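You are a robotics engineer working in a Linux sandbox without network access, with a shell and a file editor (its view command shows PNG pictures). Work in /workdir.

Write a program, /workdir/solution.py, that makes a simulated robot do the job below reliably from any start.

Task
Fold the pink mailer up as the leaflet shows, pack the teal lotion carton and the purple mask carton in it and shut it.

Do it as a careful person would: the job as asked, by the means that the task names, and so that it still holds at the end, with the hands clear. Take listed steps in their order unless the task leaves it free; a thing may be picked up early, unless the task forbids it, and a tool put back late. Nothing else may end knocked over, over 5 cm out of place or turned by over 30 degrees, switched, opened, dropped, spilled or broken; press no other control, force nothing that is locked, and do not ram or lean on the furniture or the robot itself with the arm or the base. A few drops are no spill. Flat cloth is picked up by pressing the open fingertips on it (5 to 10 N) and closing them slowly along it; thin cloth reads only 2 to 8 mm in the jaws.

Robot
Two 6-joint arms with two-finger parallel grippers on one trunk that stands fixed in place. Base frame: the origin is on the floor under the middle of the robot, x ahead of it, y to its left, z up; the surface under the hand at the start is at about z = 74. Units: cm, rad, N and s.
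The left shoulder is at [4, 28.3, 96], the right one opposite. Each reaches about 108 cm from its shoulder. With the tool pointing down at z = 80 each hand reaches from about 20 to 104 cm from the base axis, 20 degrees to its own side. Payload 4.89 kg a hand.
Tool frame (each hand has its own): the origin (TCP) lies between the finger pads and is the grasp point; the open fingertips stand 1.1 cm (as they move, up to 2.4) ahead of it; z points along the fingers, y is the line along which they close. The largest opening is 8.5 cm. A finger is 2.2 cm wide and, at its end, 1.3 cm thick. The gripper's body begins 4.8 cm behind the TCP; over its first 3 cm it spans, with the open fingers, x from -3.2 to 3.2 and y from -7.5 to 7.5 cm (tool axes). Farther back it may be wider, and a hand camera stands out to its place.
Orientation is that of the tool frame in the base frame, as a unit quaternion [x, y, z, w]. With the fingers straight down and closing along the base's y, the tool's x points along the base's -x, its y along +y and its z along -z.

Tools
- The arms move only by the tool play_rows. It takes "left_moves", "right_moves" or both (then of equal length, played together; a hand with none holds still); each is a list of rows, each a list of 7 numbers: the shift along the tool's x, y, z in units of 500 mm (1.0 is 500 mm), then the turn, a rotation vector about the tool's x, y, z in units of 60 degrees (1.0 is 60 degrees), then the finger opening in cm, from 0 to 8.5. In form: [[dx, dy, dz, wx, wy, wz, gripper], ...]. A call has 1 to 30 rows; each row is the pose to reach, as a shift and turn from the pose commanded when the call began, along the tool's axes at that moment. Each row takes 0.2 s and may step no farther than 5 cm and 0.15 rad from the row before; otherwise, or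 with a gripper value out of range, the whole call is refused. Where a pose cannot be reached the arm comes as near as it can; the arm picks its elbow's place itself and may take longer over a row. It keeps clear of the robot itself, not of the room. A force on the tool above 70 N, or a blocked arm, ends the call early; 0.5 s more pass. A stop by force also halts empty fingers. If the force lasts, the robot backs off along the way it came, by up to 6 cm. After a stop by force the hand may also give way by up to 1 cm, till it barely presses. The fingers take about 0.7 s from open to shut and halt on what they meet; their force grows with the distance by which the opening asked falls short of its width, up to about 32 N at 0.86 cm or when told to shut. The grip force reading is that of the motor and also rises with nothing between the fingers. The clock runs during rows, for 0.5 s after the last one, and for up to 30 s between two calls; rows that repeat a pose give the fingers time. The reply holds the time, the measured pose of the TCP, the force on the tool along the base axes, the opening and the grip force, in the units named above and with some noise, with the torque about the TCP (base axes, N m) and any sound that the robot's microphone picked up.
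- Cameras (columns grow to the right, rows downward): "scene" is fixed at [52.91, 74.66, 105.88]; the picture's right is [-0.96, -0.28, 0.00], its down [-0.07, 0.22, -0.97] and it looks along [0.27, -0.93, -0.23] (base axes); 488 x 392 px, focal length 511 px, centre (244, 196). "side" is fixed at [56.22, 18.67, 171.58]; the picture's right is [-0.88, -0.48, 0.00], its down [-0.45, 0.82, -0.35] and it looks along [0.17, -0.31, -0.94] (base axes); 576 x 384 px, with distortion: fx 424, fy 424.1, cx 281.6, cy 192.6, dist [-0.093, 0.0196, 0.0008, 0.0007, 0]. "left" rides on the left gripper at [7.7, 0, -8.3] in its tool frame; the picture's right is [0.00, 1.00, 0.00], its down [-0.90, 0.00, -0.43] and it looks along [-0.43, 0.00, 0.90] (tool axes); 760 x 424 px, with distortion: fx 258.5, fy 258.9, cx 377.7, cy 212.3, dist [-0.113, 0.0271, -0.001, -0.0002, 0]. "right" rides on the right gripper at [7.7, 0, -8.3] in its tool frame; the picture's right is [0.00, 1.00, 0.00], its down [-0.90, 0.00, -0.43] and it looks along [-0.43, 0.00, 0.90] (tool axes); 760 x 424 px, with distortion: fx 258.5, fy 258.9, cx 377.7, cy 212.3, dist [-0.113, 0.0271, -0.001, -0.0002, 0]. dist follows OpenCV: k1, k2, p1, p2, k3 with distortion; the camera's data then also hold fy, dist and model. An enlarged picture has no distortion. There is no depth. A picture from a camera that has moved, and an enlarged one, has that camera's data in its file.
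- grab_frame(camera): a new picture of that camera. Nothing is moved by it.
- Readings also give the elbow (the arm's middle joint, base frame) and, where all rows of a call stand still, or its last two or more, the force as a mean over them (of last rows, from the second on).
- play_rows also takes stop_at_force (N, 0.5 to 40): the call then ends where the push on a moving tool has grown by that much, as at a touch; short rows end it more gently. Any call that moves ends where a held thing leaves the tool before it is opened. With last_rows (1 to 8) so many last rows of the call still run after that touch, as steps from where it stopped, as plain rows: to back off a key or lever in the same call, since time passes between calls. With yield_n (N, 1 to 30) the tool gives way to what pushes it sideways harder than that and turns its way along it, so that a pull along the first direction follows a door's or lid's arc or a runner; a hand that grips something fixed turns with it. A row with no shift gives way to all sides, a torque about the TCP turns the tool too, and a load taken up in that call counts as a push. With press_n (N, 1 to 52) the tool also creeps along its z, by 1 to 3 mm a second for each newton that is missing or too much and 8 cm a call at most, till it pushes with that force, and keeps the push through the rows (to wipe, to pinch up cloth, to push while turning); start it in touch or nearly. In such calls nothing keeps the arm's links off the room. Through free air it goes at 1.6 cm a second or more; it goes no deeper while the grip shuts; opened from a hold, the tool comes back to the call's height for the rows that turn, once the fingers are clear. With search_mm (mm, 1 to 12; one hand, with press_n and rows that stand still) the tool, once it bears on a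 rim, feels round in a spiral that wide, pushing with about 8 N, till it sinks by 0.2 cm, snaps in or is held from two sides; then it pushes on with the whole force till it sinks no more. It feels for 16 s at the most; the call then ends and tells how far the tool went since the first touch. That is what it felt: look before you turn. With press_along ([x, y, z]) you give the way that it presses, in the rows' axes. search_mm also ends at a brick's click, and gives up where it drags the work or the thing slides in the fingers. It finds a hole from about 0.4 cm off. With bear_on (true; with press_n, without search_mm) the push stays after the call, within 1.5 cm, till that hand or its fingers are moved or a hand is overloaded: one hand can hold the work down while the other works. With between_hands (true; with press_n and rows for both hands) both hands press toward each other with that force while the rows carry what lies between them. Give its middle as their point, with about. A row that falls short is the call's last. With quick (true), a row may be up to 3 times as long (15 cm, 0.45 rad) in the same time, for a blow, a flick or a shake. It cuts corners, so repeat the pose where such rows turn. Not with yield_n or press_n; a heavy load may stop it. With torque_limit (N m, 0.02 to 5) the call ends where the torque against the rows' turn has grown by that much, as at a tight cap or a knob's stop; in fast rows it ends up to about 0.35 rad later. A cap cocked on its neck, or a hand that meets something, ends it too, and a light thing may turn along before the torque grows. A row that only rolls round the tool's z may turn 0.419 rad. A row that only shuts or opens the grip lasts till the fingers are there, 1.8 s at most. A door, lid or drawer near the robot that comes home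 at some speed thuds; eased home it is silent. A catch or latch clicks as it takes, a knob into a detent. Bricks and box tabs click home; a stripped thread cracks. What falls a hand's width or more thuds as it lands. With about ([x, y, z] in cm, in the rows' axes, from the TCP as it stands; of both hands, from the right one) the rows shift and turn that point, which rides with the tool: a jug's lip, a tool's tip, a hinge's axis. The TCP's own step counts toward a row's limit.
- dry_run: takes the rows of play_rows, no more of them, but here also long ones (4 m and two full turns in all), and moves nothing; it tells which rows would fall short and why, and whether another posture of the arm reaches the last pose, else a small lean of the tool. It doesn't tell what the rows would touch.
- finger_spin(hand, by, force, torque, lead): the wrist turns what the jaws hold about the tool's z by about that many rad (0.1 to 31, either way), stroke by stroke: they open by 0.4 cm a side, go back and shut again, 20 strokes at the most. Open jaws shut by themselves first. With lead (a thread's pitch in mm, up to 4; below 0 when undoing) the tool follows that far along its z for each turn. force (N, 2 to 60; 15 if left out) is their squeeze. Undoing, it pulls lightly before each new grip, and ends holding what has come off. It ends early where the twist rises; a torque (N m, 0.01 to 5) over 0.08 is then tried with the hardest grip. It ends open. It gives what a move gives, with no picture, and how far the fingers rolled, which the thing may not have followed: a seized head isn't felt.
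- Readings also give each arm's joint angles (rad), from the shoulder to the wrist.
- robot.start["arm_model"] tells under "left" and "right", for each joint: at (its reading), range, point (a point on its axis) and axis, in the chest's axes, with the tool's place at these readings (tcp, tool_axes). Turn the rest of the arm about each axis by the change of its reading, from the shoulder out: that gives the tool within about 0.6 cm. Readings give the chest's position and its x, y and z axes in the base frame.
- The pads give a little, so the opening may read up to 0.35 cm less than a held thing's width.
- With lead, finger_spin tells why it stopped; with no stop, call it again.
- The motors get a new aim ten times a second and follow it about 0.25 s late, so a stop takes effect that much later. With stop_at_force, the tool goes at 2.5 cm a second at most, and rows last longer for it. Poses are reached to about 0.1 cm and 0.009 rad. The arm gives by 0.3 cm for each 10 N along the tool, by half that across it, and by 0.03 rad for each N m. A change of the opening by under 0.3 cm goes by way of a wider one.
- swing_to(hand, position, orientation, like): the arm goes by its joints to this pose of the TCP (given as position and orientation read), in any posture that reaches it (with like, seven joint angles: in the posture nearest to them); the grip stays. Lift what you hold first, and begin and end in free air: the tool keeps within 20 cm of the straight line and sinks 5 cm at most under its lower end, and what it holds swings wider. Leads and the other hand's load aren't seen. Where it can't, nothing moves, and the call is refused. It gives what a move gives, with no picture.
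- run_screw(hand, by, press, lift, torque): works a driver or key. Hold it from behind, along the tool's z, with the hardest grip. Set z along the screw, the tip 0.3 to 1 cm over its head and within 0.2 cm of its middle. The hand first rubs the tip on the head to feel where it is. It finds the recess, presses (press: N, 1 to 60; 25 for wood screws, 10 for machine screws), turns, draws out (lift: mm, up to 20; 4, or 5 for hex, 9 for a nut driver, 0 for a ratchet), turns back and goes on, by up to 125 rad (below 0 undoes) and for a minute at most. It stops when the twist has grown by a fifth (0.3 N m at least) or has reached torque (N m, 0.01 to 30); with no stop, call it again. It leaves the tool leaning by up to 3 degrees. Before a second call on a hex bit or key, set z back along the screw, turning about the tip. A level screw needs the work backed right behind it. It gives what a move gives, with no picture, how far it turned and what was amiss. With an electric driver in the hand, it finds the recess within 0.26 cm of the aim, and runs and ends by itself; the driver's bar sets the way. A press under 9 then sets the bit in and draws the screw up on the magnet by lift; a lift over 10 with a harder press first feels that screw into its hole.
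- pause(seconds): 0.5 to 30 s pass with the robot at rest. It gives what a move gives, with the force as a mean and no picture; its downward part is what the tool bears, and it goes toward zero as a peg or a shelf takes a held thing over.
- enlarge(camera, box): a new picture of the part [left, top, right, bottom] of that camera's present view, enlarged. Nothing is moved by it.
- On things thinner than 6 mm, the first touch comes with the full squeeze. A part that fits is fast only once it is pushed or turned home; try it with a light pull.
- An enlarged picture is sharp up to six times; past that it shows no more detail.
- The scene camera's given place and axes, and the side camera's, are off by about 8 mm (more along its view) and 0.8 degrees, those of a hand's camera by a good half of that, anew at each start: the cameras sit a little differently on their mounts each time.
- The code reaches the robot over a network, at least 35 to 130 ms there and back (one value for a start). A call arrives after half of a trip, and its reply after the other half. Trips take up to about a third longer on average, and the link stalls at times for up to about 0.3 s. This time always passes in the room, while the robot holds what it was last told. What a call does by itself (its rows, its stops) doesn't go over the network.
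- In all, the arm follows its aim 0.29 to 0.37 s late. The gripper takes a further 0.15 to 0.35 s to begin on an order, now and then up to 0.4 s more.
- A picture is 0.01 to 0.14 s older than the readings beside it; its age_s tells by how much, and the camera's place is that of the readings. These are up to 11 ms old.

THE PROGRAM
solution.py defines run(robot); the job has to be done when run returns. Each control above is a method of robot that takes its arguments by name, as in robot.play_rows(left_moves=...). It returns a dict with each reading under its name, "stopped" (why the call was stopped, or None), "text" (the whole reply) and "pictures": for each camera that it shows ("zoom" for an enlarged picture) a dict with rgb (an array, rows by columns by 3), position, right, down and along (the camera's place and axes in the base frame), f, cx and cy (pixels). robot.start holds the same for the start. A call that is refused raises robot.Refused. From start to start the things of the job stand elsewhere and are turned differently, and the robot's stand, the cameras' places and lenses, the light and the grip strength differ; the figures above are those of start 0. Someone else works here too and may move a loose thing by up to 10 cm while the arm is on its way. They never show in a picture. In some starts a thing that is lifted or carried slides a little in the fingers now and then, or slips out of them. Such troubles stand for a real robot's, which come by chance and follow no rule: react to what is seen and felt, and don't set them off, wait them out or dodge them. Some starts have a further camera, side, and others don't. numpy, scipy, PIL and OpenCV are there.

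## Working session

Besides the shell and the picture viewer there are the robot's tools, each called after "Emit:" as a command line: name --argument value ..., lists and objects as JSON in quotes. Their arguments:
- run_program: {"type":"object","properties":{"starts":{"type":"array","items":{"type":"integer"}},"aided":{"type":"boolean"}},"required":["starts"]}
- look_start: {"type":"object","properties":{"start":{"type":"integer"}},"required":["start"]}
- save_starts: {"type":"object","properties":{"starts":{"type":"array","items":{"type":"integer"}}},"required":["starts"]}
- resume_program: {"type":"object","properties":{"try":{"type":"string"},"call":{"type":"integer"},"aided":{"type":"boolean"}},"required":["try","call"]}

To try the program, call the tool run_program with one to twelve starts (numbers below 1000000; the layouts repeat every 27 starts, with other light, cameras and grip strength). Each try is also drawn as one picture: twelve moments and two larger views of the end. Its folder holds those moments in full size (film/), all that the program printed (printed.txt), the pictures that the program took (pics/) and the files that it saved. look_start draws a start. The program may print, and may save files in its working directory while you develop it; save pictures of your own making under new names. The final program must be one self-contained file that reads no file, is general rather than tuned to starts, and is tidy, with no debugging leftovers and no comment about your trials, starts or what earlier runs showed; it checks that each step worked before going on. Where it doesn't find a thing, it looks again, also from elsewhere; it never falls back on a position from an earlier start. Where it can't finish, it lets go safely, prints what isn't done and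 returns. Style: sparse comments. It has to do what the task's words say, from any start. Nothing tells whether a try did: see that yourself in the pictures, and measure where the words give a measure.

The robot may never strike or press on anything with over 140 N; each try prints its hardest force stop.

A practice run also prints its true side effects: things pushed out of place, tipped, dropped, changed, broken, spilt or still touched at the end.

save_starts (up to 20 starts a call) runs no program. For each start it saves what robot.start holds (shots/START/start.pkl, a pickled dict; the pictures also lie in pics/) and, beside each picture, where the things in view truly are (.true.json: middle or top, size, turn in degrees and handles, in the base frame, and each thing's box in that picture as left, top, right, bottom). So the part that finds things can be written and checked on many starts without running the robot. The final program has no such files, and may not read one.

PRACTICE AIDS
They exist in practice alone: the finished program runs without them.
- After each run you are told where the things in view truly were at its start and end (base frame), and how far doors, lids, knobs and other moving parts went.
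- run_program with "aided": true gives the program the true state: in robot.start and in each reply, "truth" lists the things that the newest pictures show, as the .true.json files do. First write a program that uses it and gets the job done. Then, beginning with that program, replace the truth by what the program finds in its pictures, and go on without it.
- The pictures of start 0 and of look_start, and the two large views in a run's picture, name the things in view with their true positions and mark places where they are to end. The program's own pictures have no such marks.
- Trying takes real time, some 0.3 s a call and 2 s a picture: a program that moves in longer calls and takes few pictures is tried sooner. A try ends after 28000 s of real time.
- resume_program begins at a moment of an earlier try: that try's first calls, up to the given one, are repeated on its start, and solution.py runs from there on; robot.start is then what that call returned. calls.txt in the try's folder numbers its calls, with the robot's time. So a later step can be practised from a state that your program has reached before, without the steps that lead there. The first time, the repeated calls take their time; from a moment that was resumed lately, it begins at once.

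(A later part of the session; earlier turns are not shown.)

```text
truly, parts that move: pink mailer left front ear turns from 90 (shut) to 0 (open) degrees: 0 at the start, -0.2 to 0.9 on the way, 0.1 at the end; pink mailer left lid wing turns from 90 (shut) to 0 (open) degrees: -0 at the start, -0.1 to 1.2 on the way, 0.4 at the end; pink mailer front wall turns from 90 (shut) to 0 (open) degrees: 0.6 at the start, -0.9 to 1.3 on the way, 0.1 at the end; pink mailer left wall top turns from 90 (shut) to 0 (open) degrees: -0 at the start, -2.3 to 2.7 on the way, -0.1 at the end; pink mailer left inner wall turns from 90 (shut) to 0 (open) degrees: -0 at the start, -1.2 to 4.2 on the way, 3.3 at the end; pink mailer left outer wall turns from 90 (shut) to 0 (open) degrees: -0 at the start, -0.6 to 1.2 on the way, -0.1 at the end; pink mailer left back ear turns from 90 (shut) to 0 (open) degrees: -0 at the start, -0 to 0.5 on the way, 0.3 at the end; pink mailer right front ear turns from 90 (shut) to 0 (open) degrees: 0 at the start, -0.3 to 0.3 on the way, -0 at the end
free the blank from the leaflet: a move was stopped: out of reach
free the blank from the leaflet: the leaflet is out of reach
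free the blank from the leaflet: a move was stopped: out of reach
free the blank from the leaflet: the leaflet is out of reach
fold the back wall up: a move was stopped: out of reach
move the purple mask carton aside: the purple mask carton has moved
call limit

start 121: the program ran to its end; ended at 515 s after 289 calls; force stops 3, the hardest at 74 N; side effects: none; picture: runs/070_start121/film.png
truly, at the start (base frame, cm): pink mailer middle [77.7, 0.2, 74.2], turned -127.0 degrees; teal lotion carton middle [69.3, 29.1, 74.9], turned -63.0 degrees; pink mailer inside top [78.0, -0.1, 74.4], turned -127.0 degrees; purple mask carton middle [77.3, -27.7, 74.9], turned -30.0 degrees; teal colour bowl middle [65.3, -43.0, 76.6], turned 20.0 degrees; pink mailer front wall middle [71.2, 5.1, 74.2], turned to 0.0 degrees (shut 90.0, open 0.0); pink mailer left front ear middle [77.8, 13.6, 74.2], turned to -0.0 degrees (shut 90.0, open 0.0); pink colour bowl middle [82.3, -44.0, 76.6], turned -20.0 degrees; pink mailer right front ear middle [64.7, -3.5, 74.2], turned to 0.2 degrees (shut 90.0, open 0.0); pink mailer right inner wall middle [66.4, -14.6, 74.2], turned to 0.1 degrees (shut 90.0, open 0.0); pink mailer left outer wall middle [84.9, 9.6, 74.2], turned to -0.6 degrees (shut 90.0, open 0.0); pink mailer right wall top middle [68.4, -12.0, 74.2], turned to 0.2 degrees (shut 90.0, open 0.0); pink mailer left wall top middle [86.9, 12.3, 74.2], turned to 0.2 degrees (shut 90.0, open 0.0); pink mailer left inner wall middle [88.9, 15.0, 74.2], turned to 0.4 degrees (shut 90.0, open 0.0); pink mailer right back ear middle [77.6, -13.3, 74.3], turned to -0.0 degrees (shut 90.0, open 0.0); pink mailer right outer wall middle [70.5, -9.3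, 74.2], turned to -0.2 degrees (shut 90.0, open 0.0)
truly, at the end (base frame, cm): pink mailer middle [69.7, -8.2, 74.2], turned -120.0 degrees; teal lotion carton middle [69.3, 29.1, 74.9], turned -63.0 degrees; pink mailer inside top [70.0, -8.4, 74.3], turned -120.0 degrees; purple mask carton middle [78.6, -31.1, 74.9], turned -15.0 degrees; pink mailer right front ear middle [58.5, -14.2, 76.6], turned to 0.2 degrees (shut 90.0, open 0.0); pink mailer right inner wall middle [60.5, -24.3, 74.2], turned to 0.1 degrees (shut 90.0, open 0.0); pink mailer right wall top middle [62.1, -21.5, 74.2], turned to 0.1 degrees (shut 90.0, open 0.0); pink mailer right outer wall middle [63.8, -18.5, 74.2], turned to 0.2 degrees (shut 90.0, open 0.0); teal colour bowl middle [65.3, -43.0, 76.6], turned 20.0 degrees; pink mailer right back ear middle [71.4, -21.5, 74.2], turned to 0.6 degrees (shut 90.0, open 0.0); pink mailer front wall middle [63.8, -4.8, 76.7], turned to 56.2 degrees (shut 90.0, open 0.0); pink mailer right lid wing middle [78.9, -24.8, 74.2], turned to -0.1 degrees (shut 90.0, open 0.0); pink mailer back wall middle [76.8, -12.2, 74.2], turned to -0.1 degrees (shut 90.0, open 0.0); pink mailer left front ear middle [69.1, 4.5, 76.6], turned to -0.2 degrees (shut 90.0, open 0.0); clamp bar middle [73.0, 54.8, 75.4], turned 0.0 degrees; pink colour bowl middle [82.3, -44.0, 76.6], turned -20.0 degrees
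truly, parts that move: pink mailer front wall turns from 90 (shut) to 0 (open) degrees: 0 at the start, 0 to 101.1 on the way, 56.2 at the end; pink mailer left front ear turns from 90 (shut) to 0 (open) degrees: -0 at the start, -0.2 to -0 on the way, -0.2 at the end; pink mailer right front ear turns from 90 (shut) to 0 (open) degrees: 0.2 at the start, 0.2 to 0.5 on the way, 0.2 at the end; pink mailer right inner wall turns from 90 (shut) to 0 (open) degrees: 0.1 at the start, -0.1 to 0.2 on the way, 0.1 at the end; pink mailer left outer wall turns from 90 (shut) to 0 (open) degrees: -0.6 at the start, -1.1 to 0.7 on the way, -0.1 at the end; pink mailer right wall top turns from 90 (shut) to 0 (open) degrees: 0.2 at the start, -0.4 to 0.2 on the way, 0.1 at the end; pink mailer left wall top turns from 90 (shut) to 0 (open) degrees: 0.2 at the start, -0.5 to 0.8 on the way, 0 at the end; pink mailer left inner wall turns from 90 (shut) to 0 (open) degrees: 0.4 at the start, -0.4 to 0.4 on the way, 0.1 at the end
free the blank from the leaflet: the card is not between the fingers
Stopped: the blank is stuck fast in the leaflet's stand. Not done: fold the back wall up, fold the front wall up, fold the right ears in, fold the left ears in, lock the left side wall, lock the right side wall, pack the teal lotion carton, pack the purple mask carton, fold the right wing in, fold the left wing in, shut the lid.

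start 148: the program crashed; ended at 1304 s after 646 calls; force stops 2, the hardest at 71 N; side effects: care box front is still touched; care box left back ear is still touched; picture: runs/070_start148/film.png
truly, at the start (base frame, cm): pink mailer middle [77.7, 0.2, 74.2], turned -127.0 degrees; teal lotion carton middle [69.3, 29.1, 74.9], turned -63.0 degrees; pink mailer inside top [78.0, 0.0, 74.4], turned -127.0 degrees; purple mask carton middle [77.3, -27.7, 74.9], turned -30.0 degrees; teal colour bowl middle [65.3, -43.0, 76.6], turned 20.0 degrees; pink colour bowl middle [82.3, -44.0, 76.6], turned -20.0 degrees; pink mailer right inner wall middle [66.4, -14.6, 74.2], turned to 0.1 degrees (shut 90.0, open 0.0); pink mailer right wall top middle [68.4, -12.0, 74.2], turned to 0.2 degrees (shut 90.0, open 0.0); pink mailer right back ear middle [77.5, -13.2, 74.3], turned to -0.0 degrees (shut 90.0, open 0.0); pink mailer right lid wing middle [84.6, -17.6, 74.3], turned to -0.0 degrees (shut 90.0, open 0.0); pink mailer right outer wall middle [70.4, -9.3, 74.2], turned to -0.2 degrees (shut 90.0, open 0.0); pink mailer left front ear middle [77.8, 13.6, 74.2], turned to -0.0 degrees (shut 90.0, open 0.0); pink mailer front wall middle [71.2, 5.2, 74.2], turned to 0.0 degrees (shut 90.0, open 0.0); pink mailer right front ear middle [64.7, -3.5, 74.2], turned to 0.2 degrees (shut 90.0, open 0.0)
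truly, at the end (base frame, cm): pink mailer middle [61.4, 2.1, 74.2], turned -93.0 degrees; teal lotion carton middle [71.2, 30.0, 74.9], turned 0.0 degrees; pink mailer inside top [61.8, 2.0, 74.3], turned -93.0 degrees; purple mask carton middle [78.3, -29.0, 74.9], turned -27.0 degrees; pink mailer left back ear middle [66.6, 8.3, 77.2], turned to 153.0 degrees (shut 90.0, open 0.0); pink mailer front wall middle [56.1, 2.3, 77.2], turned to 87.0 degrees (shut 90.0, open 0.0); pink mailer right front ear middle [57.8, -6.9, 77.2], turned to 74.7 degrees (shut 90.0, open 0.0); pink mailer left outer wall middle [61.9, 14.0, 74.2], turned to 0.6 degrees (shut 90.0, open 0.0); pink mailer back wall middle [67.3, 1.8, 77.1], turned to 74.9 degrees (shut 90.0, open 0.0); pink mailer left front ear middle [55.9, 13.0, 77.0], turned to -16.9 degrees (shut 90.0, open 0.0); pink mailer left lid wing middle [69.8, 11.6, 84.9], turned to 0.7 degrees (shut 90.0, open 0.0); pink mailer left wall top middle [62.1, 17.3, 74.2], turned to 1.0 degrees (shut 90.0, open 0.0); pink mailer right back ear middle [64.7, -6.7, 77.5], turned to 86.3 degrees (shut 90.0, open 0.0); pink mailer lid middle [69.3, 1.7, 84.9], turned to 0.7 degrees (shut 90.0, open 0.0); pink mailer right outer wall middle [60.8, -9.8, 74.2], turned to 0.3 degrees (shut 90.0, open 0.0); pink mailer left inner wall middle [62.3, 20.6, 74.3], turned to 0.1 degrees (shut 90.0, open 0.0)
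truly, parts that move: pink mailer right inner wall turns from 90 (shut) to 0 (open) degrees: 0.1 at the start, -0 to 0.3 on the way, 0.2 at the end; pink mailer right wall top turns from 90 (shut) to 0 (open) degrees: 0.2 at the start, -0.3 to 1.2 on the way, 1 at the end; pink mailer right back ear turns from 90 (shut) to 0 (open) degrees: -0 at the start, -24.2 to 147.8 on the way, 86.3 at the end; pink mailer right lid wing turns from 90 (shut) to 0 (open) degrees: -0 at the start, -0.1 to 1.2 on the way, 0.9 at the end; pink mailer right outer wall turns from 90 (shut) to 0 (open) degrees: -0.2 at the start, -0.8 to 1.4 on the way, 0.3 at the end; pink mailer left front ear turns from 90 (shut) to 0 (open) degrees: -0 at the start, -36.4 to 1 on the way, -16.9 at the end; pink mailer front wall turns from 90 (shut) to 0 (open) degrees: 0 at the start, 0 to 150.7 on the way, 87 at the end; pink mailer right front ear turns from 90 (shut) to 0 (open) degrees: 0.2 at the start, -36.4 to 159.2 on the way, 74.7 at the end
call limit

start 166: the program ran to its end; ended at 620 s after 365 calls; force stops 0; side effects: none; picture: runs/070_start166/film.png
truly, at the start (base frame, cm): pink mailer middle [73.4, -2.7, 74.2], turned -25.0 degrees; teal lotion carton middle [73.1, 35.2, 74.9], turned -97.0 degrees; pink mailer inside top [73.6, -2.4, 74.4], turned -25.0 degrees; purple mask carton middle [79.9, -31.2, 74.9], turned 82.0 degrees; pink mailer front wall middle [69.9, -10.1, 74.1], turned to 1.0 degrees (shut 90.0, open 0.0); pink mailer left front ear middle [60.3, -5.4, 74.2], turned to 0.2 degrees (shut 90.0, open 0.0); pink mailer left lid wing middle [71.4, 16.2, 74.3], turned to -0.0 degrees (shut 90.0, open 0.0); pink mailer right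 front ear middle [79.7, -14.6, 74.2], turned to 0.2 degrees (shut 90.0, open 0.0); pink mailer left back ear middle [67.2, 9.2, 74.3], turned to -0.0 degrees (shut 90.0, open 0.0); pink mailer left inner wall middle [56.7, 5.2, 74.3], turned to 0.0 degrees (shut 90.0, open 0.0); pink mailer left wall top middle [59.6, 3.8, 74.3], turned to 0.1 degrees (shut 90.0, open 0.0); teal colour bowl middle [65.3, -53.0, 76.6], turned 20.0 degrees; pink mailer left outer wall middle [62.7, 2.4, 74.2], turned to 0.1 degrees (shut 90.0, open 0.0); clamp bar middle [73.0, 44.8, 75.4], turned 0.0 degrees; pink mailer right outer wall middle [84.2, -7.8, 74.2], turned to -0.0 degrees (shut 90.0, open 0.0); pink mailer lid middle [80.4, 12.0, 74.3], turned to -0.5 degrees (shut 90.0, open 0.0)
truly, at the end (base frame, cm): pink mailer middle [73.8, 1.4, 74.2], turned 41.0 degrees; teal lotion carton middle [64.9, 36.1, 74.9], turned -180.0 degrees; pink mailer inside top [73.6, 1.7, 74.3], turned 41.0 degrees; purple mask carton middle [70.9, -32.0, 74.9], turned 0.0 degrees
truly, parts that move: pink mailer front wall turns from 90 (shut) to 0 (open) degrees: 1 at the start, 0 to 1.4 on the way, 0.1 at the end; pink mailer left front ear turns from 90 (shut) to 0 (open) degrees: 0.2 at the start, 0.2 to 0.8 on the way, 0.2 at the end; pink mailer left lid wing turns from 90 (shut) to 0 (open) degrees: -0 at the start, -0 to 0.5 on the way, 0.4 at the end; pink mailer right front ear turns from 90 (shut) to 0 (open) degrees: 0.2 at the start, 0.2 to 1.6 on the way, 0.4 at the end; pink mailer left back ear turns from 90 (shut) to 0 (open) degrees: -0 at the start, -0 to 0.4 on the way, 0.3 at the end; pink mailer left inner wall turns from 90 (shut) to 0 (open) degrees: 0 at the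 start, -23.8 to 2.4 on the way, -2.3 at the end; pink mailer left wall top turns from 90 (shut) to 0 (open) degrees: 0.1 at the start, -15.9 to 1 on the way, -1.1 at the end; pink mailer left outer wall turns from 90 (shut) to 0 (open) degrees: 0.1 at the start, -7.2 to 2.1 on the way, 1.6 at the end
free the blank from the leaflet: the blank has slipped out of the fingers
free the blank from the leaflet: the blank has slipped out of the fingers
free the blank from the leaflet: the blank has slipped out of the fingers
free the blank from the leaflet: something lies on the blank
Stopped: could not put the leaflet back. Not done: fold the back wall up, fold the front wall up, fold the right ears in, fold the left ears in, lock the left side wall, lock the right side wall, pack the teal lotion carton, pack the purple mask carton, fold the right wing in, fold the left wing in, shut the lid.

start 149: the program ran to its end; ended at 195 s after 134 calls; force stops 0; side effects: none; picture: runs/070_start149/film.png
truly, at the start (base frame, cm): pink mailer middle [81.1, 16.7, 74.2], turned 160.0 degrees; teal lotion carton middle [88.4, 36.0, 74.9], turned -43.0 degrees; pink mailer inside top [80.9, 16.3, 74.3], turned 160.0 degrees; purple mask carton middle [98.8, -16.2, 74.9], turned -4.0 degrees; pink mailer right inner wall middle [63.6, 23.1, 74.2], turned to -0.0 degrees (shut 90.0, open 0.0); pink mailer right front ear middle [73.8, 27.9, 74.2], turned to -0.0 degrees (shut 90.0, open 0.0); pink mailer right wall top middle [66.7, 22.0, 74.2], turned to -0.0 degrees (shut 90.0, open 0.0); pink mailer right outer wall middle [69.9, 20.8, 74.2], turned to -0.1 degrees (shut 90.0, open 0.0); pink mailer right back ear middle [68.2, 12.8, 74.2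], turned to 0.1 degrees (shut 90.0, open 0.0); pink mailer front wall middle [83.9, 24.3, 74.2], turned to -0.2 degrees (shut 90.0, open 0.0); pink mailer back wall middle [78.2, 9.0, 74.1], turned to 0.4 degrees (shut 90.0, open 0.0); pink mailer right lid wing middle [66.1, 4.9, 74.2], turned to 0.1 degrees (shut 90.0, open 0.0); clamp bar middle [83.0, 59.8, 75.4], turned 0.0 degrees; pink mailer left front ear middle [93.9, 20.5, 74.2], turned to -0.0 degrees (shut 90.0, open 0.0); clamp bar middle [83.0, 64.0, 75.4], turned 0.0 degrees
truly, at the end (base frame, cm): pink mailer middle [83.0, 12.1, 74.2], turned 172.0 degrees; teal lotion carton middle [85.4, 40.1, 74.9], turned 0.0 degrees; pink mailer inside top [83.0, 11.7, 74.4], turned 172.0 degrees; purple mask carton middle [98.8, -16.2, 74.9], turned -4.0 degrees; teal colour bowl middle [75.3, -38.0, 76.6], turned 20.0 degrees; pink mailer right front ear middle [73.6, 21.7, 74.3], turned to 0.2 degrees (shut 90.0, open 0.0); pink mailer right inner wall middle [64.7, 14.8, 74.3], turned to -6.6 degrees (shut 90.0, open 0.0); pink mailer tuck flap middle [79.5, -11.5, 74.2], turned to 0.1 degrees (shut 90.0, open 0.0); pink mailer right lid wing middle [70.8, -2.5, 74.3], turned to 0.6 degrees (shut 90.0, open 0.0); pink mailer right wall top middle [67.9, 14.4, 74.5], turned to -0.0 degrees (shut 90.0, open 0.0); pink mailer right outer wall middle [71.3, 13.9, 74.4], turned to 1.7 degrees (shut 90.0, open 0.0); pink mailer lid middle [80.6, -4.0, 74.2], turned to -0.0 degrees (shut 90.0, open 0.0); pink mailer front wall middle [84.2, 20.2, 74.2], turned to 0.1 degrees (shut 90.0, open 0.0); pink mailer right back ear middle [71.2, 5.7, 74.3], turned to 0.5 degrees (shut 90.0, open 0.0); clamp bar middle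 [83.0, 59.8, 75.4], turned 0.0 degrees; pink colour bowl middle [92.3, -39.0, 76.6], turned -20.0 degrees
truly, parts that move: pink mailer right inner wall turns from 90 (shut) to 0 (open) degrees: -0 at the start, -51.3 to 3.3 on the way, -6.6 at the end; pink mailer right front ear turns from 90 (shut) to 0 (open) degrees: -0 at the start, -0.4 to 1.1 on the way, 0.2 at the end; pink mailer right wall top turns from 90 (shut) to 0 (open) degrees: -0 at the start, -15.2 to 0.3 on the way, -0 at the end; pink mailer right outer wall turns from 90 (shut) to 0 (open) degrees: -0.1 at the start, -6.1 to 1.7 on the way, 1.7 at the end; pink mailer right back ear turns from 90 (shut) to 0 (open) degrees: 0.1 at the start, 0.1 to 0.5 on the way, 0.5 at the end; pink mailer front wall turns from 90 (shut) to 0 (open) degrees: -0.2 at the start, -0.6 to 0.1 on the way, 0.1 at the end; pink mailer back wall turns from 90 (shut) to 0 (open) degrees: 0.4 at the start, -0.1 to 1.7 on the way, -0 at the end; pink mailer right lid wing turns from 90 (shut) to 0 (open) degrees: 0.1 at the start, 0.1 to 0.7 on the way, 0.6 at the end
free the blank from the leaflet: the leaflet is out of reach
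move the purple mask carton aside: the right hand met something unexpected
free the blank from the leaflet: the leaflet is out of reach
free the blank from the leaflet: the left hand met something unexpected
free the blank from the leaflet: the leaflet is out of reach
Stopped: could not free the blank from the leaflet. Not done: fold the back wall up, fold the front wall up, fold the right ears in, fold the left ears in, lock the left side wall, lock the right side wall, pack the teal lotion carton, pack the purple mask carton, fold the right wing in, fold the left wing in, shut the lid.

start 108: the program ran to its end; ended at 993 s after 454 calls; force stops 0; side effects: none; picture: runs/070_start108/film.png
truly, at the start (base frame, cm): pink mailer middle [77.7, -6.1, 74.2], turned -59.0 degrees; teal lotion carton middle [76.9, 20.4, 74.9], turned -165.0 degrees; pink mailer inside top [78.0, -5.9, 74.4], turned -59.0 degrees; purple mask carton middle [69.4, -35.1, 74.9], turned -21.0 degrees; pink mailer left inner wall middle [68.1, 9.8, 74.1], turned to 0.0 degrees (shut 90.0, open 0.0); pink mailer right front ear middle [76.4, -19.5, 74.4], turned to -0.0 degrees (shut 90.0, open 0.0); pink mailer left wall top middle [69.8, 6.9, 74.1], turned to 0.1 degrees (shut 90.0, open 0.0); pink mailer front wall middle [70.7, -10.4, 74.3], turned to 0.0 degrees (shut 90.0, open 0.0); pink mailer left outer wall middle [71.5, 4.1, 74.1], turned to 0.8 degrees (shut 90.0, open 0.0); pink mailer left back ear middle [79.0, 7.2, 74.1], turned to 0.9 degrees (shut 90.0, open 0.0); pink mailer left front ear middle [65.2, -1.1, 74.2], turned to 0.9 degrees (shut 90.0, open 0.0); pink mailer right outer wall middle [83.9, -16.3, 74.4], turned to -0.6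 degrees (shut 90.0, open 0.0); pink mailer right wall top middle [85.6, -19.2, 74.4], turned to -0.2 degrees (shut 90.0, open 0.0); pink mailer right inner wall middle [87.3, -22.0, 74.4], turned to -0.1 degrees (shut 90.0, open 0.0); teal colour bowl middle [70.3, -53.0, 76.6], turned 20.0 degrees; pink mailer left lid wing middle [86.4, 10.8, 74.2], turned to 0.7 degrees (shut 90.0, open 0.0)
truly, at the end (base frame, cm): pink mailer middle [68.3, 0.1, 74.1], turned -92.0 degrees; teal lotion carton middle [68.7, 0.2, 75.2], turned 178.0 degrees; pink mailer inside top [68.7, 0.1, 74.3], turned -92.0 degrees; purple mask carton middle [68.0, -0.3, 77.0], turned 88.0 degrees; pink mailer right wall top middle [67.9, -8.4, 80.2], turned to 94.3 degrees (shut 90.0, open 0.0); pink mailer left wall top middle [68.6, 8.6, 80.2], turned to 93.8 degrees (shut 90.0, open 0.0); pink mailer left front ear middle [65.7, 8.8, 77.1], turned to 89.4 degrees (shut 90.0, open 0.0); pink mailer right front ear middle [65.0, -8.3, 77.1], turned to 89.4 degrees (shut 90.0, open 0.0); pink mailer right outer wall middle [67.9, -8.7, 77.2], turned to 89.6 degrees (shut 90.0, open 0.0); pink mailer left outer wall middle [68.6, 9.0, 77.2], turned to 89.6 degrees (shut 90.0, open 0.0); pink mailer right inner wall middle [68.0, -8.0, 77.2], turned to 85.0 degrees (shut 90.0, open 0.0); pink mailer left inner wall middle [68.6, 8.3, 77.2], turned to 85.5 degrees (shut 90.0, open 0.0); pink mailer right lid wing middle [68.1, -7.2, 77.8], turned to 98.4 degrees (shut 90.0, open 0.0); pink mailer left lid wing middle [68.7, 7.5, 77.8], turned to 97.8 degrees (shut 90.0, open 0.0); pink mailer right back ear middle [70.8, -8.5, 77.0], turned to 89.5 degrees (shut 90.0, open 0.0); pink mailer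 left back ear middle [71.5, 8.5, 77.0], turned to 89.5 degrees (shut 90.0, open 0.0)
truly, parts that move: pink mailer left inner wall turns from 90 (shut) to 0 (open) degrees: 0 at the start, 0 to 110 on the way, 85.5 at the end; pink mailer right front ear turns from 90 (shut) to 0 (open) degrees: -0 at the start, -27.9 to 156.9 on the way, 89.4 at the end; pink mailer left wall top turns from 90 (shut) to 0 (open) degrees: 0.1 at the start, -0.1 to 97.8 on the way, 93.8 at the end; pink mailer front wall turns from 90 (shut) to 0 (open) degrees: 0 at the start, 0 to 148.6 on the way, 89.5 at the end; pink mailer left outer wall turns from 90 (shut) to 0 (open) degrees: 0.8 at the start, -0.5 to 90.5 on the way, 89.6 at the end; pink mailer left back ear turns from 90 (shut) to 0 (open) degrees: 0.9 at the start, -27.8 to 150.9 on the way, 89.5 at the end; pink mailer left front ear turns from 90 (shut) to 0 (open) degrees: 0.9 at the start, -27.9 to 159.8 on the way, 89.4 at the end; pink mailer right outer wall turns from 90 (shut) to 0 (open) degrees: -0.6 at the start, -1.7 to 90.4 on the way, 89.6 at the end
The mailer is folded, packed and shut.

start 114: the program ran to its end; ended at 248 s after 148 calls; force stops 5, the hardest at 73 N; side effects: none; picture: runs/070_start114/film.png
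truly, at the start (base frame, cm): pink mailer middle [69.2, -6.6, 74.2], turned -95.0 degrees; teal lotion carton middle [64.9, 23.5, 74.9], turned 62.0 degrees; pink mailer inside top [69.6, -6.6, 74.4], turned -95.0 degrees; purple mask carton middle [83.8, -29.3, 74.9], turned 132.0 degrees; pink mailer right inner wall middle [67.8, -25.1, 74.2], turned to 0.1 degrees (shut 90.0, open 0.0); pink mailer right wall top middle [68.0, -21.8, 74.2], turned to 0.1 degrees (shut 90.0, open 0.0); pink mailer right front ear middle [60.4, -16.7, 74.2], turned to 0.8 degrees (shut 90.0, open 0.0); pink mailer right outer wall middle [68.3, -18.5, 74.2], turned to 0.5 degrees (shut 90.0, open 0.0); teal colour bowl middle [65.3, -58.0, 76.6], turned 20.0 degrees; pink mailer left front ear middle [62.1, 4.8, 74.3], turned to -0.0 degrees (shut 90.0, open 0.0); pink mailer left inner wall middle [70.7, 11.9, 74.3], turned to -0.1 degrees (shut 90.0, open 0.0); pink mailer left wall top middle [70.5, 8.6, 74.3], turned to -0.1 degrees (shut 90.0, open 0.0); pink mailer left outer wall middle [70.2, 5.3, 74.3], turned to -0.5 degrees (shut 90.0, open 0.0); pink mailer right back ear middle [76.4, -17.9, 74.2], turned to 0.9 degrees (shut 90.0, open 0.0); pink mailer front wall middle [61.1, -5.9, 74.2], turned to 0.1 degrees (shut 90.0, open 0.0); pink mailer left back ear middle [78.1, 3.5, 74.3], turned to -0.0 degrees (shut 90.0, open 0.0)
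truly, at the end (base frame, cm): pink mailer middle [75.1, -2.4, 74.1], turned -88.0 degrees; teal lotion carton middle [66.0, 26.1, 74.9], turned 73.0 degrees; pink mailer inside top [75.5, -2.4, 74.3], turned -88.0 degrees; purple mask carton middle [82.9, -32.1, 74.9], turned 162.0 degrees
truly, parts that move: pink mailer right inner wall turns from 90 (shut) to 0 (open) degrees: 0.1 at the start, -0.1 to 0.2 on the way, 0.1 at the end; pink mailer right wall top turns from 90 (shut) to 0 (open) degrees: 0.1 at the start, -0.3 to 0.2 on the way, -0 at the end; pink mailer right front ear turns from 90 (shut) to 0 (open) degrees: 0.8 at the start, 0.6 to 0.9 on the way, 0.6 at the end; pink mailer right outer wall turns from 90 (shut) to 0 (open) degrees: 0.5 at the start, -0.1 to 1.5 on the way, 0.1 at the end; pink mailer left front ear turns from 90 (shut) to 0 (open) degrees: -0 at the start, -0 to -0 on the way, -0 at the end; pink mailer left inner wall turns from 90 (shut) to 0 (open) degrees: -0.1 at the start, -0.3 to 1.4 on the way, 0.1 at the end; pink mailer left wall top turns from 90 (shut) to 0 (open) degrees: -0.1 at the start, -0.2 to 0.9 on the way, -0 at the end; pink mailer left outer wall turns from 90 (shut) to 0 (open) degrees: -0.5 at the start, -3.2 to 0.4 on the way, 0 at the end
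Stopped: the blank is stuck fast in the leaflet's stand. Not done: fold the back wall up, fold the front wall up, fold the right ears in, fold the left ears in, lock the left side wall, lock the right side wall, pack the teal lotion carton, pack the purple mask carton, fold the right wing in, fold the left wing in, shut the lid.

start 125: the program crashed; ended at 1302 s after 662 calls; force stops 3, the hardest at 74 N; side effects: care box right side is still touched; care box right roll is still touched; picture: runs/070_start125/film.png
truly, at the start (base frame, cm): pink mailer middle [79.0, 14.4, 74.3], turned -81.0 degrees; teal lotion carton middle [70.0, 39.8, 74.9], turned -93.0 degrees; pink mailer inside top [79.4, 14.5, 74.4], turned -81.0 degrees; purple mask carton middle [67.3, -12.7, 74.9], turned -46.0 degrees; pink mailer left inner wall middle [76.1, 32.8, 74.3], turned to -0.0 degrees (shut 90.0, open 0.0); pink mailer left wall top middle [76.6, 29.5, 74.3], turned to -0.1 degrees (shut 90.0, open 0.0); pink mailer left front ear middle [69.4, 23.8, 74.2], turned to -0.0 degrees (shut 90.0, open 0.0); pink mailer left outer wall middle [77.1, 26.2, 74.3], turned to -0.4 degrees (shut 90.0, open 0.0); pink mailer right front ear middle [72.6, 2.5, 74.2], turned to 0.1 degrees (shut 90.0, open 0.0); teal colour bowl middle [70.3, -38.0, 76.6], turned 20.0 degrees; pink mailer right inner wall middle [81.8, -4.0, 74.2], turned to -0.0 degrees (shut 90.0, open 0.0); pink mailer right wall top middle [81.3, -0.7, 74.2], turned to -0.0 degrees (shut 90.0, open 0.0); pink mailer left back ear middle [85.3, 26.2, 74.4], turned to -0.0 degrees (shut 90.0, open 0.0); clamp bar middle [78.0, 59.8, 75.4], turned 0.0 degrees; pink mailer right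 outer wall middle [80.8, 2.6, 74.2], turned to -0.0 degrees (shut 90.0, open 0.0); pink mailer front wall middle [70.9, 13.1, 74.2], turned to 0.0 degrees (shut 90.0, open 0.0)
truly, at the end (base frame, cm): pink mailer middle [68.1, 7.7, 74.1], turned -91.0 degrees; teal lotion carton middle [68.5, 8.0, 75.2], turned 179.0 degrees; pink mailer inside top [68.5, 7.7, 74.3], turned -91.0 degrees; purple mask carton middle [67.9, 7.4, 77.0], turned 89.0 degrees; pink mailer right wall top middle [68.0, -0.8, 80.2], turned to 93.9 degrees (shut 90.0, open 0.0); pink mailer tuck flap middle [72.6, 7.6, 92.1], turned to 49.1 degrees (shut 90.0, open 0.0); pink mailer right outer wall middle [68.0, -1.2, 77.2], turned to 89.7 degrees (shut 90.0, open 0.0); pink mailer right inner wall middle [68.0, -0.5, 77.2], turned to 85.5 degrees (shut 90.0, open 0.0); pink mailer right front ear middle [65.2, -0.8, 77.0], turned to 89.6 degrees (shut 90.0, open 0.0); pink mailer right back ear middle [71.2, -0.9, 77.2], turned to 89.4 degrees (shut 90.0, open 0.0); pink mailer right lid wing middle [71.9, 0.3, 85.4], turned to 100.0 degrees (shut 90.0, open 0.0); pink mailer lid middle [74.2, 7.6, 85.2], turned to 0.9 degrees (shut 90.0, open 0.0); pink mailer front wall middle [63.0, 7.7, 77.2], turned to 91.2 degrees (shut 90.0, open 0.0); pink mailer back wall middle [73.5, 7.6, 77.2], turned to 84.8 degrees (shut 90.0, open 0.0); pink mailer left lid wing middle [72.0, 15.1, 85.4], turned to 96.5 degrees (shut 90.0, open 0.0); pink mailer left wall top middle [68.2, 16.2, 80.2], turned to 94.3 degrees (shut 90.0, open 0.0)
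truly, parts that move: pink mailer left inner wall turns from 90 (shut) to 0 (open) degrees: -0 at the start, -0.1 to 101.1 on the way, 84.9 at the end; pink mailer left wall top turns from 90 (shut) to 0 (open) degrees: -0.1 at the start, -0.2 to 98.2 on the way, 94.3 at the end; pink mailer left front ear turns from 90 (shut) to 0 (open) degrees: -0 at the start, -27.8 to 164.4 on the way, 89.5 at the end; pink mailer left outer wall turns from 90 (shut) to 0 (open) degrees: -0.4 at the start, -0.8 to 90.4 on the way, 89.6 at the end; pink mailer right front ear turns from 90 (shut) to 0 (open) degrees: 0.1 at the start, -27.8 to 160.2 on the way, 89.6 at the end; pink mailer right inner wall turns from 90 (shut) to 0 (open) degrees: -0 at the start, -0 to 110.7 on the way, 85.5 at the end; pink mailer right wall top turns from 90 (shut) to 0 (open) degrees: -0 at the start, -0.3 to 98.8 on the way, 93.9 at the end; pink mailer left back ear turns from 90 (shut) to 0 (open) degrees: -0 at the start, -30.5 to 149.9 on the way, 89.5 at the end
call limit

start 130: the program ran to its end; ended at 1196 s after 573 calls; force stops 3, the hardest at 70 N; side effects: none; picture: runs/070_start130/film.png
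truly, at the start (base frame, cm): pink mailer middle [75.1, 1.2, 74.3], turned -69.0 degrees; teal lotion carton middle [72.1, 31.4, 74.9], turned 124.0 degrees; pink mailer inside top [75.4, 1.4, 74.4], turned -69.0 degrees; purple mask carton middle [84.4, -27.0, 74.9], turned 89.0 degrees; pink mailer left front ear middle [63.7, 8.5, 74.2], turned to 0.7 degrees (shut 90.0, open 0.0); pink mailer left inner wall middle [68.5, 18.6, 74.2], turned to -0.0 degrees (shut 90.0, open 0.0); pink mailer right front ear middle [71.3, -11.6, 74.4], turned to -0.0 degrees (shut 90.0, open 0.0); pink mailer left wall top middle [69.7, 15.6, 74.2], turned to 0.0 degrees (shut 90.0, open 0.0); pink mailer right inner wall middle [81.6, -16.1, 74.3], turned to -0.0 degrees (shut 90.0, open 0.0); pink mailer left outer wall middle [70.9, 12.4, 74.2], turned to 0.7 degrees (shut 90.0, open 0.0); pink mailer right wall top middle [80.4, -13.1, 74.3], turned to -0.0 degrees (shut 90.0, open 0.0); pink mailer right outer wall middle [79.2, -9.9, 74.3], turned to -1.3 degrees (shut 90.0, open 0.0); pink mailer front wall middle [67.4, -1.6, 74.3], turned to -0.0 degrees (shut 90.0, open 0.0); teal colour bowl middle [65.3, -53.0, 76.6], turned 20.0 degrees; pink mailer left back ear middle [78.8, 14.1, 74.2], turned to 0.9 degrees (shut 90.0, open 0.0); pink mailer right back ear middle [86.4, -6.0, 74.4], turned to -0.0 degrees (shut 90.0, open 0.0)
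truly, at the end (base frame, cm): pink mailer middle [63.2, 0.1, 74.1], turned -91.0 degrees; teal lotion carton middle [63.5, 0.5, 75.2], turned 178.0 degrees; pink mailer inside top [63.6, 0.1, 74.3], turned -91.0 degrees; purple mask carton middle [63.7, 0.1, 77.0], turned -92.0 degrees; pink mailer left wall top middle [63.4, 8.7, 80.2], turned to 93.1 degrees (shut 90.0, open 0.0); pink mailer right wall top middle [63.1, -8.4, 80.2], turned to 93.8 degrees (shut 90.0, open 0.0); pink mailer left front ear middle [60.5, 8.7, 77.0], turned to 89.5 degrees (shut 90.0, open 0.0); pink mailer right front ear middle [60.3, -8.3, 77.0], turned to 89.5 degrees (shut 90.0, open 0.0); pink mailer left outer wall middle [63.4, 9.0, 77.2], turned to 89.6 degrees (shut 90.0, open 0.0); pink mailer right outer wall middle [63.1, -8.7, 77.2], turned to 89.6 degrees (shut 90.0, open 0.0); pink mailer left inner wall middle [63.4, 8.3, 77.2], turned to 86.2 degrees (shut 90.0, open 0.0); pink mailer right inner wall middle [63.1, -8.0, 77.2], turned to 85.5 degrees (shut 90.0, open 0.0); pink mailer left lid wing middle [63.7, 7.4, 77.8], turned to 100.4 degrees (shut 90.0, open 0.0); pink mailer right lid wing middle [63.5, -7.2, 77.8], turned to 100.4 degrees (shut 90.0, open 0.0); pink mailer left back ear middle [66.3, 8.6, 77.1], turned to 89.4 degrees (shut 90.0, open 0.0); pink mailer right back ear middle [66.1, -8.4, 77.1], turned to 89.6 degrees (shut 90.0, open 0.0)
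truly, parts that move: pink mailer left front ear turns from 90 (shut) to 0 (open) degrees: 0.7 at the start, -39.5 to 153.6 on the way, 89.5 at the end; pink mailer left inner wall turns from 90 (shut) to 0 (open) degrees: -0 at the start, -0.1 to 110.4 on the way, 86.2 at the end; pink mailer right front ear turns from 90 (shut) to 0 (open) degrees: -0 at the start, -39.5 to 156.1 on the way, 89.5 at the end; pink mailer left wall top turns from 90 (shut) to 0 (open) degrees: 0 at the start, -0.5 to 99 on the way, 93.1 at the end; pink mailer right inner wall turns from 90 (shut) to 0 (open) degrees: -0 at the start, -0.5 to 109.6 on the way, 85.5 at the end; pink mailer left outer wall turns from 90 (shut) to 0 (open) degrees: 0.7 at the start, -0.7 to 90.4 on the way, 89.6 at the end; pink mailer right wall top turns from 90 (shut) to 0 (open) degrees: -0 at the start, -0.6 to 98.9 on the way, 93.8 at the end; pink mailer right outer wall turns from 90 (shut) to 0 (open) degrees: -1.3 at the start, -2 to 90.5 on the way, 89.6 at the end
The mailer is folded, packed and shut.

start 131: the program ran to its end; ended at 1133 s after 526 calls; force stops 1, the hardest at 70 N; side effects: none; picture: runs/070_start131/film.png
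truly, at the start (base frame, cm): pink mailer middle [80.5, 20.6, 74.3], turned -137.0 degrees; teal lotion carton middle [70.3, 46.1, 74.9], turned 68.0 degrees; pink mailer inside top [80.8, 20.3, 74.5], turned -137.0 degrees; purple mask carton middle [67.7, -4.5, 74.9], turned -128.0 degrees; clamp bar middle [73.0, 54.8, 75.4], turned 0.0 degrees; clamp bar middle [73.0, 59.0, 75.4], turned 0.0 degrees; bar rest middle [73.0, 59.0, 74.5], turned 0.0 degrees; clamp bar middle [73.0, 63.2, 75.4], turned 0.0 degrees; pink mailer right inner wall middle [66.8, 8.0, 74.2], turned to 0.1 degrees (shut 90.0, open 0.0); pink mailer front wall middle [75.0, 26.6, 74.3], turned to 0.0 degrees (shut 90.0, open 0.0); pink mailer left front ear middle [83.0, 33.8, 74.5], turned to -0.0 degrees (shut 90.0, open 0.0); pink mailer right wall top middle [69.2, 10.2, 74.1], turned to 0.1 degrees (shut 90.0, open 0.0); pink mailer right front ear middle [67.1, 19.2, 74.2], turned to 1.1 degrees (shut 90.0, open 0.0); pink mailer right outer wall middle [71.7, 12.5, 74.1], turned to 1.0 degrees (shut 90.0, open 0.0); pink mailer right back ear middle [78.0, 7.4, 74.2], turned to 1.2 degrees (shut 90.0, open 0.0); pink mailer left outer wall middle [89.3, 28.6, 74.5], turned to -0.6 degrees (shut 90.0, open 0.0)
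truly, at the end (base frame, cm): pink mailer middle [64.1, 2.4, 74.1], turned -89.0 degrees; teal lotion carton middle [64.6, 2.7, 75.2], turned 1.0 degrees; pink mailer inside top [64.5, 2.4, 74.3], turned -89.0 degrees; purple mask carton middle [63.8, 2.2, 77.0], turned -88.0 degrees; pink mailer left wall top middle [64.0, 10.9, 80.3], turned to 89.2 degrees (shut 90.0, open 0.0); pink mailer right wall top middle [64.2, -6.2, 80.2], turned to 93.2 degrees (shut 90.0, open 0.0); pink mailer left front ear middle [61.0, 10.8, 77.1], turned to 89.4 degrees (shut 90.0, open 0.0); pink mailer right front ear middle [61.3, -6.2, 77.1], turned to 89.4 degrees (shut 90.0, open 0.0); pink mailer left outer wall middle [64.0, 11.2, 77.2], turned to 89.5 degrees (shut 90.0, open 0.0); pink mailer left inner wall middle [64.0, 10.5, 77.3], turned to 90.1 degrees (shut 90.0, open 0.0); pink mailer right outer wall middle [64.3, -6.5, 77.2], turned to 89.6 degrees (shut 90.0, open 0.0); pink mailer left lid wing middle [64.1, 9.8, 77.8], turned to 98.0 degrees (shut 90.0, open 0.0); pink mailer right inner wall middle [64.2, -5.8, 77.2], turned to 86.1 degrees (shut 90.0, open 0.0); pink mailer right lid wing middle [64.3, -5.0, 77.8], turned to 98.6 degrees (shut 90.0, open 0.0); pink mailer left back ear middle [66.8, 10.9, 77.0], turned to 89.5 degrees (shut 90.0, open 0.0); pink mailer right back ear middle [67.1, -6.1, 77.0], turned to 89.5 degrees (shut 90.0, open 0.0)
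truly, parts that move: pink mailer right inner wall turns from 90 (shut) to 0 (open) degrees: 0.1 at the start, 0 to 110.4 on the way, 86.1 at the end; pink mailer front wall turns from 90 (shut) to 0 (open) degrees: 0 at the start, -0.3 to 152.2 on the way, 89.2 at the end; pink mailer left front ear turns from 90 (shut) to 0 (open) degrees: -0 at the start, -42.2 to 156.4 on the way, 89.4 at the end; pink mailer right wall top turns from 90 (shut) to 0 (open) degrees: 0.1 at the start, -0.2 to 93.6 on the way, 93.2 at the end; pink mailer right front ear turns from 90 (shut) to 0 (open) degrees: 1.1 at the start, -42.2 to 155.5 on the way, 89.4 at the end; pink mailer right outer wall turns from 90 (shut) to 0 (open) degrees: 1 at the start, -0.8 to 90.5 on the way, 89.6 at the end; pink mailer right back ear turns from 90 (shut) to 0 (open) degrees: 1.2 at the start, -30.6 to 152.9 on the way, 89.5 at the end; pink mailer left outer wall turns from 90 (shut) to 0 (open) degrees: -0.6 at the start, -1.9 to 90.5 on the way, 89.5 at the end
The mailer is folded, packed and shut.
```

```bash
cd /workdir; cat rl.sh; ./rl.sh 070 129 114 2>&1 | cut -c1-330 | head -80
```

```text
#!/bin/bash
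# rl.sh RUN starts... -> one line per strain round: slip/force per stroke
r=$1; shift; for s in "$@"; do echo == $s; python3 - runs/${r}_start$s/log.txt <<'E'
import sys,re,os
p=[]; leaf=''
for l in open(sys.argv[1]):
    l=' '.join(l.split())
    if l.startswith('PULL'): p.append(l.split()); continue
    if p and not l.startswith('#'):
        k=p if len(p)<=12 else p[:8]+p[8:-2:3]+p[-2:]
        print('    ',len(p),' '.join(f"{q[2]}/{q[3][1:].split(',')[0]}" for q in k),'|',*p[-1][3:7]); p=[]
    if l.startswith('LEAF'): leaf=re.sub(r'^LEAF (True)? ?\[.*?\] ','',l)
    elif l.startswith('NOTE held'): print(l[10:],'L',leaf)
    elif l.startswith('NOTE'): print(l[5:],leaf if 'draw' in l else '')
    elif l.startswith('PRINT'): print(l[:110])
    elif 'STOP' in l and 'as much as was asked' not in l and 'left the tool' not in l: print('  ',' '.join(l.split()[:3]),l[l.index('STOP'):][:80])
E
done
== 129
draw left inner 8.1 [0. 0.] [101.92 -11.18] -97.2 [12.6 0.6]
draw left inner 3.7 [ 0.07 -0.05] [97.51 -11.00] -94.3 [12.5 0.4]
   #42 t72 slide:1333 STOP stopped in row 5 (left hand): the force on the tool passed its limit at 70 
draw left inner -1.2 [ 0.07 -0.05] [92.68 -11.08] -90.7 [12.5 0.5]
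pinch [54.18 -8.66 74.12] -45 
left t 92 [ 1.6 -4.7] skew 29 21 L [92.90 -10.96] -89.9 [12.6 0.8]
     5 0:0.7/5 0:1.5/5 0:2.2/6 4:2.9/8 7:4.1/-0 | P-0,-0,-0,0 g0.01 M-0.0 A-0,0
PRINT free the blank from the leaflet: the blank has slipped out of the fingers
draw left inner 2.4 [ 0.07 -0.05] [96.23 -10.91] -83.3 [12.6 0.6]
   #77 t126 slide:1333 STOP stopped in row 7 (right hand): the force on the tool passed its limit at 70
draw left inner -1.1 [ 0.08 -0.05] [92.54 -10.88] -81.6 [12.6 0.7]
pinch [ 54.26 -15.16 74.12] -45 
left t 146 [ 1.6 -4.7] skew 29 21 L [92.77 -10.75] -80.8 [12.7 0.9]
     5 0:0.6/6 0:1.4/6 0:2.0/9 4:2.7/9 7:4.0/-0 | P-0,-0,-1,1 g0.02 M-0.0 A-0,0
PRINT free the blank from the leaflet: the blank has slipped out of the fingers
draw left inner 3.1 [ 0.08 -0.05] [95.75 -9.86] -72.9 [12.6 0.8]
draw left inner -1.0 [ 0.07 -0.02] [91.54 -7.26] -72.1 [12.6 0.8]
pinch [ 54.59 -17.96 74.12] -45 
left t 201 [ 1.8 -4.7] skew 29 21 L [91.96 -6.96] -71.2 [12.8 0.8]
     6 0:0.6/7 0:1.2/9 0:1.8/11 4:2.4/10 7:3.5/3 7:4.5/-0 | P-0,-1,1,0 g0.01 M-0.0 A-0,0
PRINT free the blank from the leaflet: the blank has slipped out of the fingers
draw left inner 5.8 [ 0.07 -0.02] [95.55 -6.07] -60.5 [12.7 0.8]
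draw left inner 0.2 [ 0.1 -0.04] [89.63 -0.91] -60.1 [6.9 0.8]
draw left inner -2.9 [ 0.09 -0.03] [86.11 1.16] -58.3 [6.8 0.8]
pinch [ 52.7 -14.72 74.12] -30 
right t 296 [-1.8 -5.1] skew 29 21 L [87.42 1.28] -56.8 [12.6 0.3]
PRINT free the blank from the leaflet: the leaflet is out of reach
PRINT Stopped: could not free the blank from the leaflet. Not done: fold the back wall up, fold the front wall
== 114
draw front 9.0 [0. 0.] [93.37 2.68] -78.3 [5.8 1.9]
draw front 3.1 [0.04 0.08] [87.04 0.02] -78.5 [5.7 2.9]
draw front -3.3 [0.03 0.13] [80.31 -1.31] -79.3 [5.7 3.5]
left t 79 [56. -8.] [4.1 0.1] skew 29 [-4.8 28.5] str 56 L [84.30 -2.00] -78.3 [5.8 3.3]
regrip 
soft 
     12 -8:0.7/11 -9:0.8/9 -17:0.8/10 -19:0.8/9 -11:1.0/7 -6:1.0/7 -14:0.8/10 -19:0.8/10 -11:0.9/8 -6:0.9/8 -14:0.7/11 -19:0.8/10 | P10,10,-3,7 g0.83 M0.4 A4,1
left t 116 [56. -3.] [ 3.5 -0.1] skew 5 [-2. 27.] str 30 L [84.19 -3.03] -101.0 [2.2 4.9]
lever 
   #74 t125 strain:1110 STOP stopped in row 4 (left hand): the force on the tool passed its limit at 73 
     2 0:0.9/7 0:2.1/7 | P7,1,-0,6 g0.33 M-0.1 A2,28
left t 130 [56. -3.] [ 3.6 -0.2] skew 8 [-1.9 27.5] str 30 L [84.67 -3.65] -99.1 [2.4 4.6]
regrip 
hard 
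   #88 t146 strain:1110 STOP stopped in row 4 (left hand): the force on the tool passed its limit at 70 
     2 2:0.8/9 2:1.8/12 | P12,5,-2,11 g0.33 M-0.2 A4,46
left t 152 [58. 1.] [-1.3 -0.1] skew -3 [ 2. 27.3] str 30 L [84.72 -5.71] -111.5 [5.6 4.5]
regrip 
lever 
   #103 t170 strain:1110 STOP stopped in row 4 (left hand): the force on the tool passed its limit at 70 
     3 0:0.8/10 0:2.1/7 0:3.1/9 | P9,1,-1,8 g0.32 M0.0 A-1,48
left t 175 [56. -6.] [ 5.7 -0.2] skew 6 [-1.9 27.2] str 30 L [84.39 -4.80] -101.6 [1.7 4.8]
lever 
   #115 t187 strain:1110 STOP stopped in row 4 (left hand): the force on the tool passed its limit at 70 
     4 0:0.9/7 0:1.9/10 0:2.8/12 0:4.4/4 | P4,-3,-2,6 g0.28 M-0.0 A0,40
left t 192 [56. -6.] [ 5.5 -0.1] skew 15 [-2. 28.2] str 30 L [84.96 -5.52] -92.5 [1.2 4.2]
regrip 
hard 
   #128 t207 strain:1110 STOP stopped in row 4 (left hand): the force on the tool passed its limit at 70 
     1 0:0.9/8 | P8,3,-1,9 g0.30 M-0.1 A1,37
left t 212 [57. -0.] [-0.1 -0.2] skew 6 [-1.9 27.2] str 30 L [83.90 -7.74] -100.6 [-1.1 4.8]
PRINT Stopped: the blank is stuck fast in the leaflet's stand. Not done: fold the back wall up, fold the front
```

```bash
cd /workdir && grep -n "NOTE pinch" runs/070_start129/log.txt | head -2; awk '/NOTE pinch/{f=1} f{print; n++} n>34{exit}' runs/070_start129/log.txt | cut -c1-260; ls runs/070_start129/pics | head -40
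```

```text
60:  NOTE pinch [54.18 -8.66 74.12] -45
111:  NOTE pinch [ 54.26 -15.16  74.12] -45
  NOTE pinch [54.18 -8.66 74.12] -45
#50 t84 take_corner:1190 l[49.9 -4.4 74.6] lF[-0.  0.  0.]g5.03 rF[-0.  0.  1.]g0.00 | [72.5, -16.9, 74.2] -30 t1 B=-1   
#51 t87 take_corner:1191 l[53.4 -8.  74.3] lF[ 0. -1. -0.]g5.03 rF[ 1.  0. -0.]g0.00 | [72.6, -17.2, 74.2] -29 t1    
#52 t89 pinch:1392 l[53.4 -8.  74.5] lF[-0. -0.  2.]g0.31 rF[0. 0. 0.]g0.00 | [72.7, -17.3, 74.3] -29 t1 B=-1 lo=-2 li=4   
#53 t92 watch:1058 r[ 79.  -36.9  92.9] lF[-0.  0.  4.]g0.31 rF[ 1. -0.  0.]g8.50 | [72.7, -17.3, 74.3] -29 t1 lo=-1 li=4   
  SEE True n1 q[0.93] 0.1s [72.68 -17.14] -29.2  
   TRUE [72.7, -17.3, 74.3] -29 t1 B=-1 lo=-2 ri=1 li=4
  LEAF True [0.76] [92.90 -10.96] -89.9  [12.6  0.8]
  NOTE held left t 92 [ 1.6 -4.7] skew 29 21
#55 dry reach_board:1072 right_moves every row is in reach
#56 t94 meet_board:1081 r[ 91.4 -25.6  76.9] lF[-1. -0.  4.]g0.31 rF[ 1. -0. -0.]g8.50 | [72.8, -17.3, 74.3] -29 t1 lo=-2 ri=1 li=4   
#57 t96 meet_board:1082 r[ 92.8 -25.6  76.9] lF[ 1. -1.  2.]g0.31 rF[ 0. -0. -0.]g8.50 | [72.9, -17.3, 74.2] -29 t1 li=2   STOP stopped in row 5 (right hand): the force on the tool changed by as much as was asked; the 
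#58 t98 tug:1202 r[ 93.6 -26.   77. ] lF[ 4. -1.  2.]g0.30 rF[-5.  2.  3.]g8.50 | [73.6, -17.5, 74.2] -28 t1 ri=2 li=3   
  PULL 0 0:0.7 P5,5,-0,3 g0.30 M0.1 A0,2 
#59 t100 tug:1202 r[ 94.4 -26.3  77. ] lF[ 4. -1.  2.]g0.30 rF[-5.  1.  3.]g8.50 | [74.4, -17.8, 74.2] -27 t1 ri=1 li=3   
  PULL 0 0:1.5 P5,4,-1,3 g0.30 M0.0 A0,2 
#60 t102 tug:1202 r[ 95.  -26.5  77. ] lF[ 6. -2.  1.]g0.32 rF[-6.  2.  4.]g8.50 | [75.0, -18.0, 74.2] -27 t1 ri=2 li=2   
  PULL 0 0:2.2 P6,6,-0,4 g0.32 M0.1 A0,1 
#61 t104 tug:1202 r[ 95.9 -26.8  77. ] lF[ 7. -3.  0.]g0.32 rF[-8.  2.  3.]g8.61 | [75.6, -18.0, 74.3] -25 t0 ri=2   
  PULL 4 4:2.9 P8,7,-1,3 g0.32 M-0.1 A-0,0 
#62 t105 tug:1202 r[ 96.8 -27.2  76.9] lF[ 7. -2. -0.]g0.01 rF[-8.  2.  4.]g8.51 | [76.4, -18.3, 74.2] -24 t1 ri=1   STOP stopped in row 6 (left hand): the held thing left the tool; the commanded pose is now the 
#63 t106 tug:1202 r[ 96.8 -27.2  76.9] lF[-0. -0.  0.]g0.01 rF[ 0. -0.  0.]g8.51 | [76.4, -18.4, 74.2] -24 t1 ri=1   
  PULL 7 7:4.1 P-0,-0,-0,0 g0.01 M-0.0 A-0,0 
#64 t107 tug:1208 r[ 96.8 -27.2  76.9] lF[-0.  0. -0.]g0.01 rF[-0.  0. -0.]g8.51 | [76.4, -18.5, 74.2] -24 t1 ri=1   
#65 t109 leave_board:1089 r[ 95.8 -27.1  83.9] lF[-0. -0. -0.]g0.01 rF[0. 0. 0.]g8.51 | [76.5, -18.6, 74.2] -24 t1 ri=1   
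PRINT free the blank from the leaflet: the blank has slipped out of the fingers
#66 t110 retreat:753 r[ 95.7 -27.2  89.1] lF[0. 0. 0.]g0.01 rF[-0. -0. -0.]g8.51 | [76.6, -18.7, 74.2] -24 t1 ri=1    right hand out of reach, approached as far as the arm can
#67 t112 retreat:753 l[50.1 -4.7 74.8] lF[ 0. -0. -1.]g0.01 rF[ 0. -1.  0.]g8.51 | [76.7, -18.8, 74.2] -23 t1 ri=1    left hand out of reach, approached as far as the arm can
#68 t115 stand_by:736 l[57.4 26.  98.2] r[ 57.3 -26.   98.1] lF[-0.  1.  0.]g0.01 rF[-1.  0. -0.]g0.00 | [76.9, -19.2, 74.2] -23 t1    
  SEE True n2 q[0.99] 0.1s [76.75 -19.22] -22.9  
   TRUE [76.9, -19.2, 74.2] -23 t1 B=-1 ri=1
  LEAF True [1.01] [96.23 -10.91] -83.3  [12.6  0.6]
  NOTE draw left inner 2.4 [ 0.07 -0.05]
#71 t119 slide:1320 l[85.3  3.  88.1] r[ 78.4 -30.1  88. ] lF[ 1. -0.  0.]g0.01 rF[ 1.  0. -0.]g0.00 | [77.1, -19.5, 74.2] -22 t1 ri=1   
  SEE True n2 q[0.72] 0.1s [77.11 -19.44] -22.6  
000_left.json
000_left.png
000_right.json
000_right.png
000_scene.json
000_scene.png
000_side.json
000_side.png
002_left.json
002_left.png
003_right.json
003_right.png
006_left.json
006_left.png
007_right.json
007_right.png
010_left.json
010_left.png
011_right.json
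011_right.png
015_right.json
015_right.png
029_left.json
029_left.png
030_right.json
030_right.png
032_left.json
032_left.png
033_right.json
033_right.png
042_left.json
042_left.png
043_right.json
043_right.png
046_left.json
046_left.png
047_right.json
047_right.png
058_left.json
058_left.png
```

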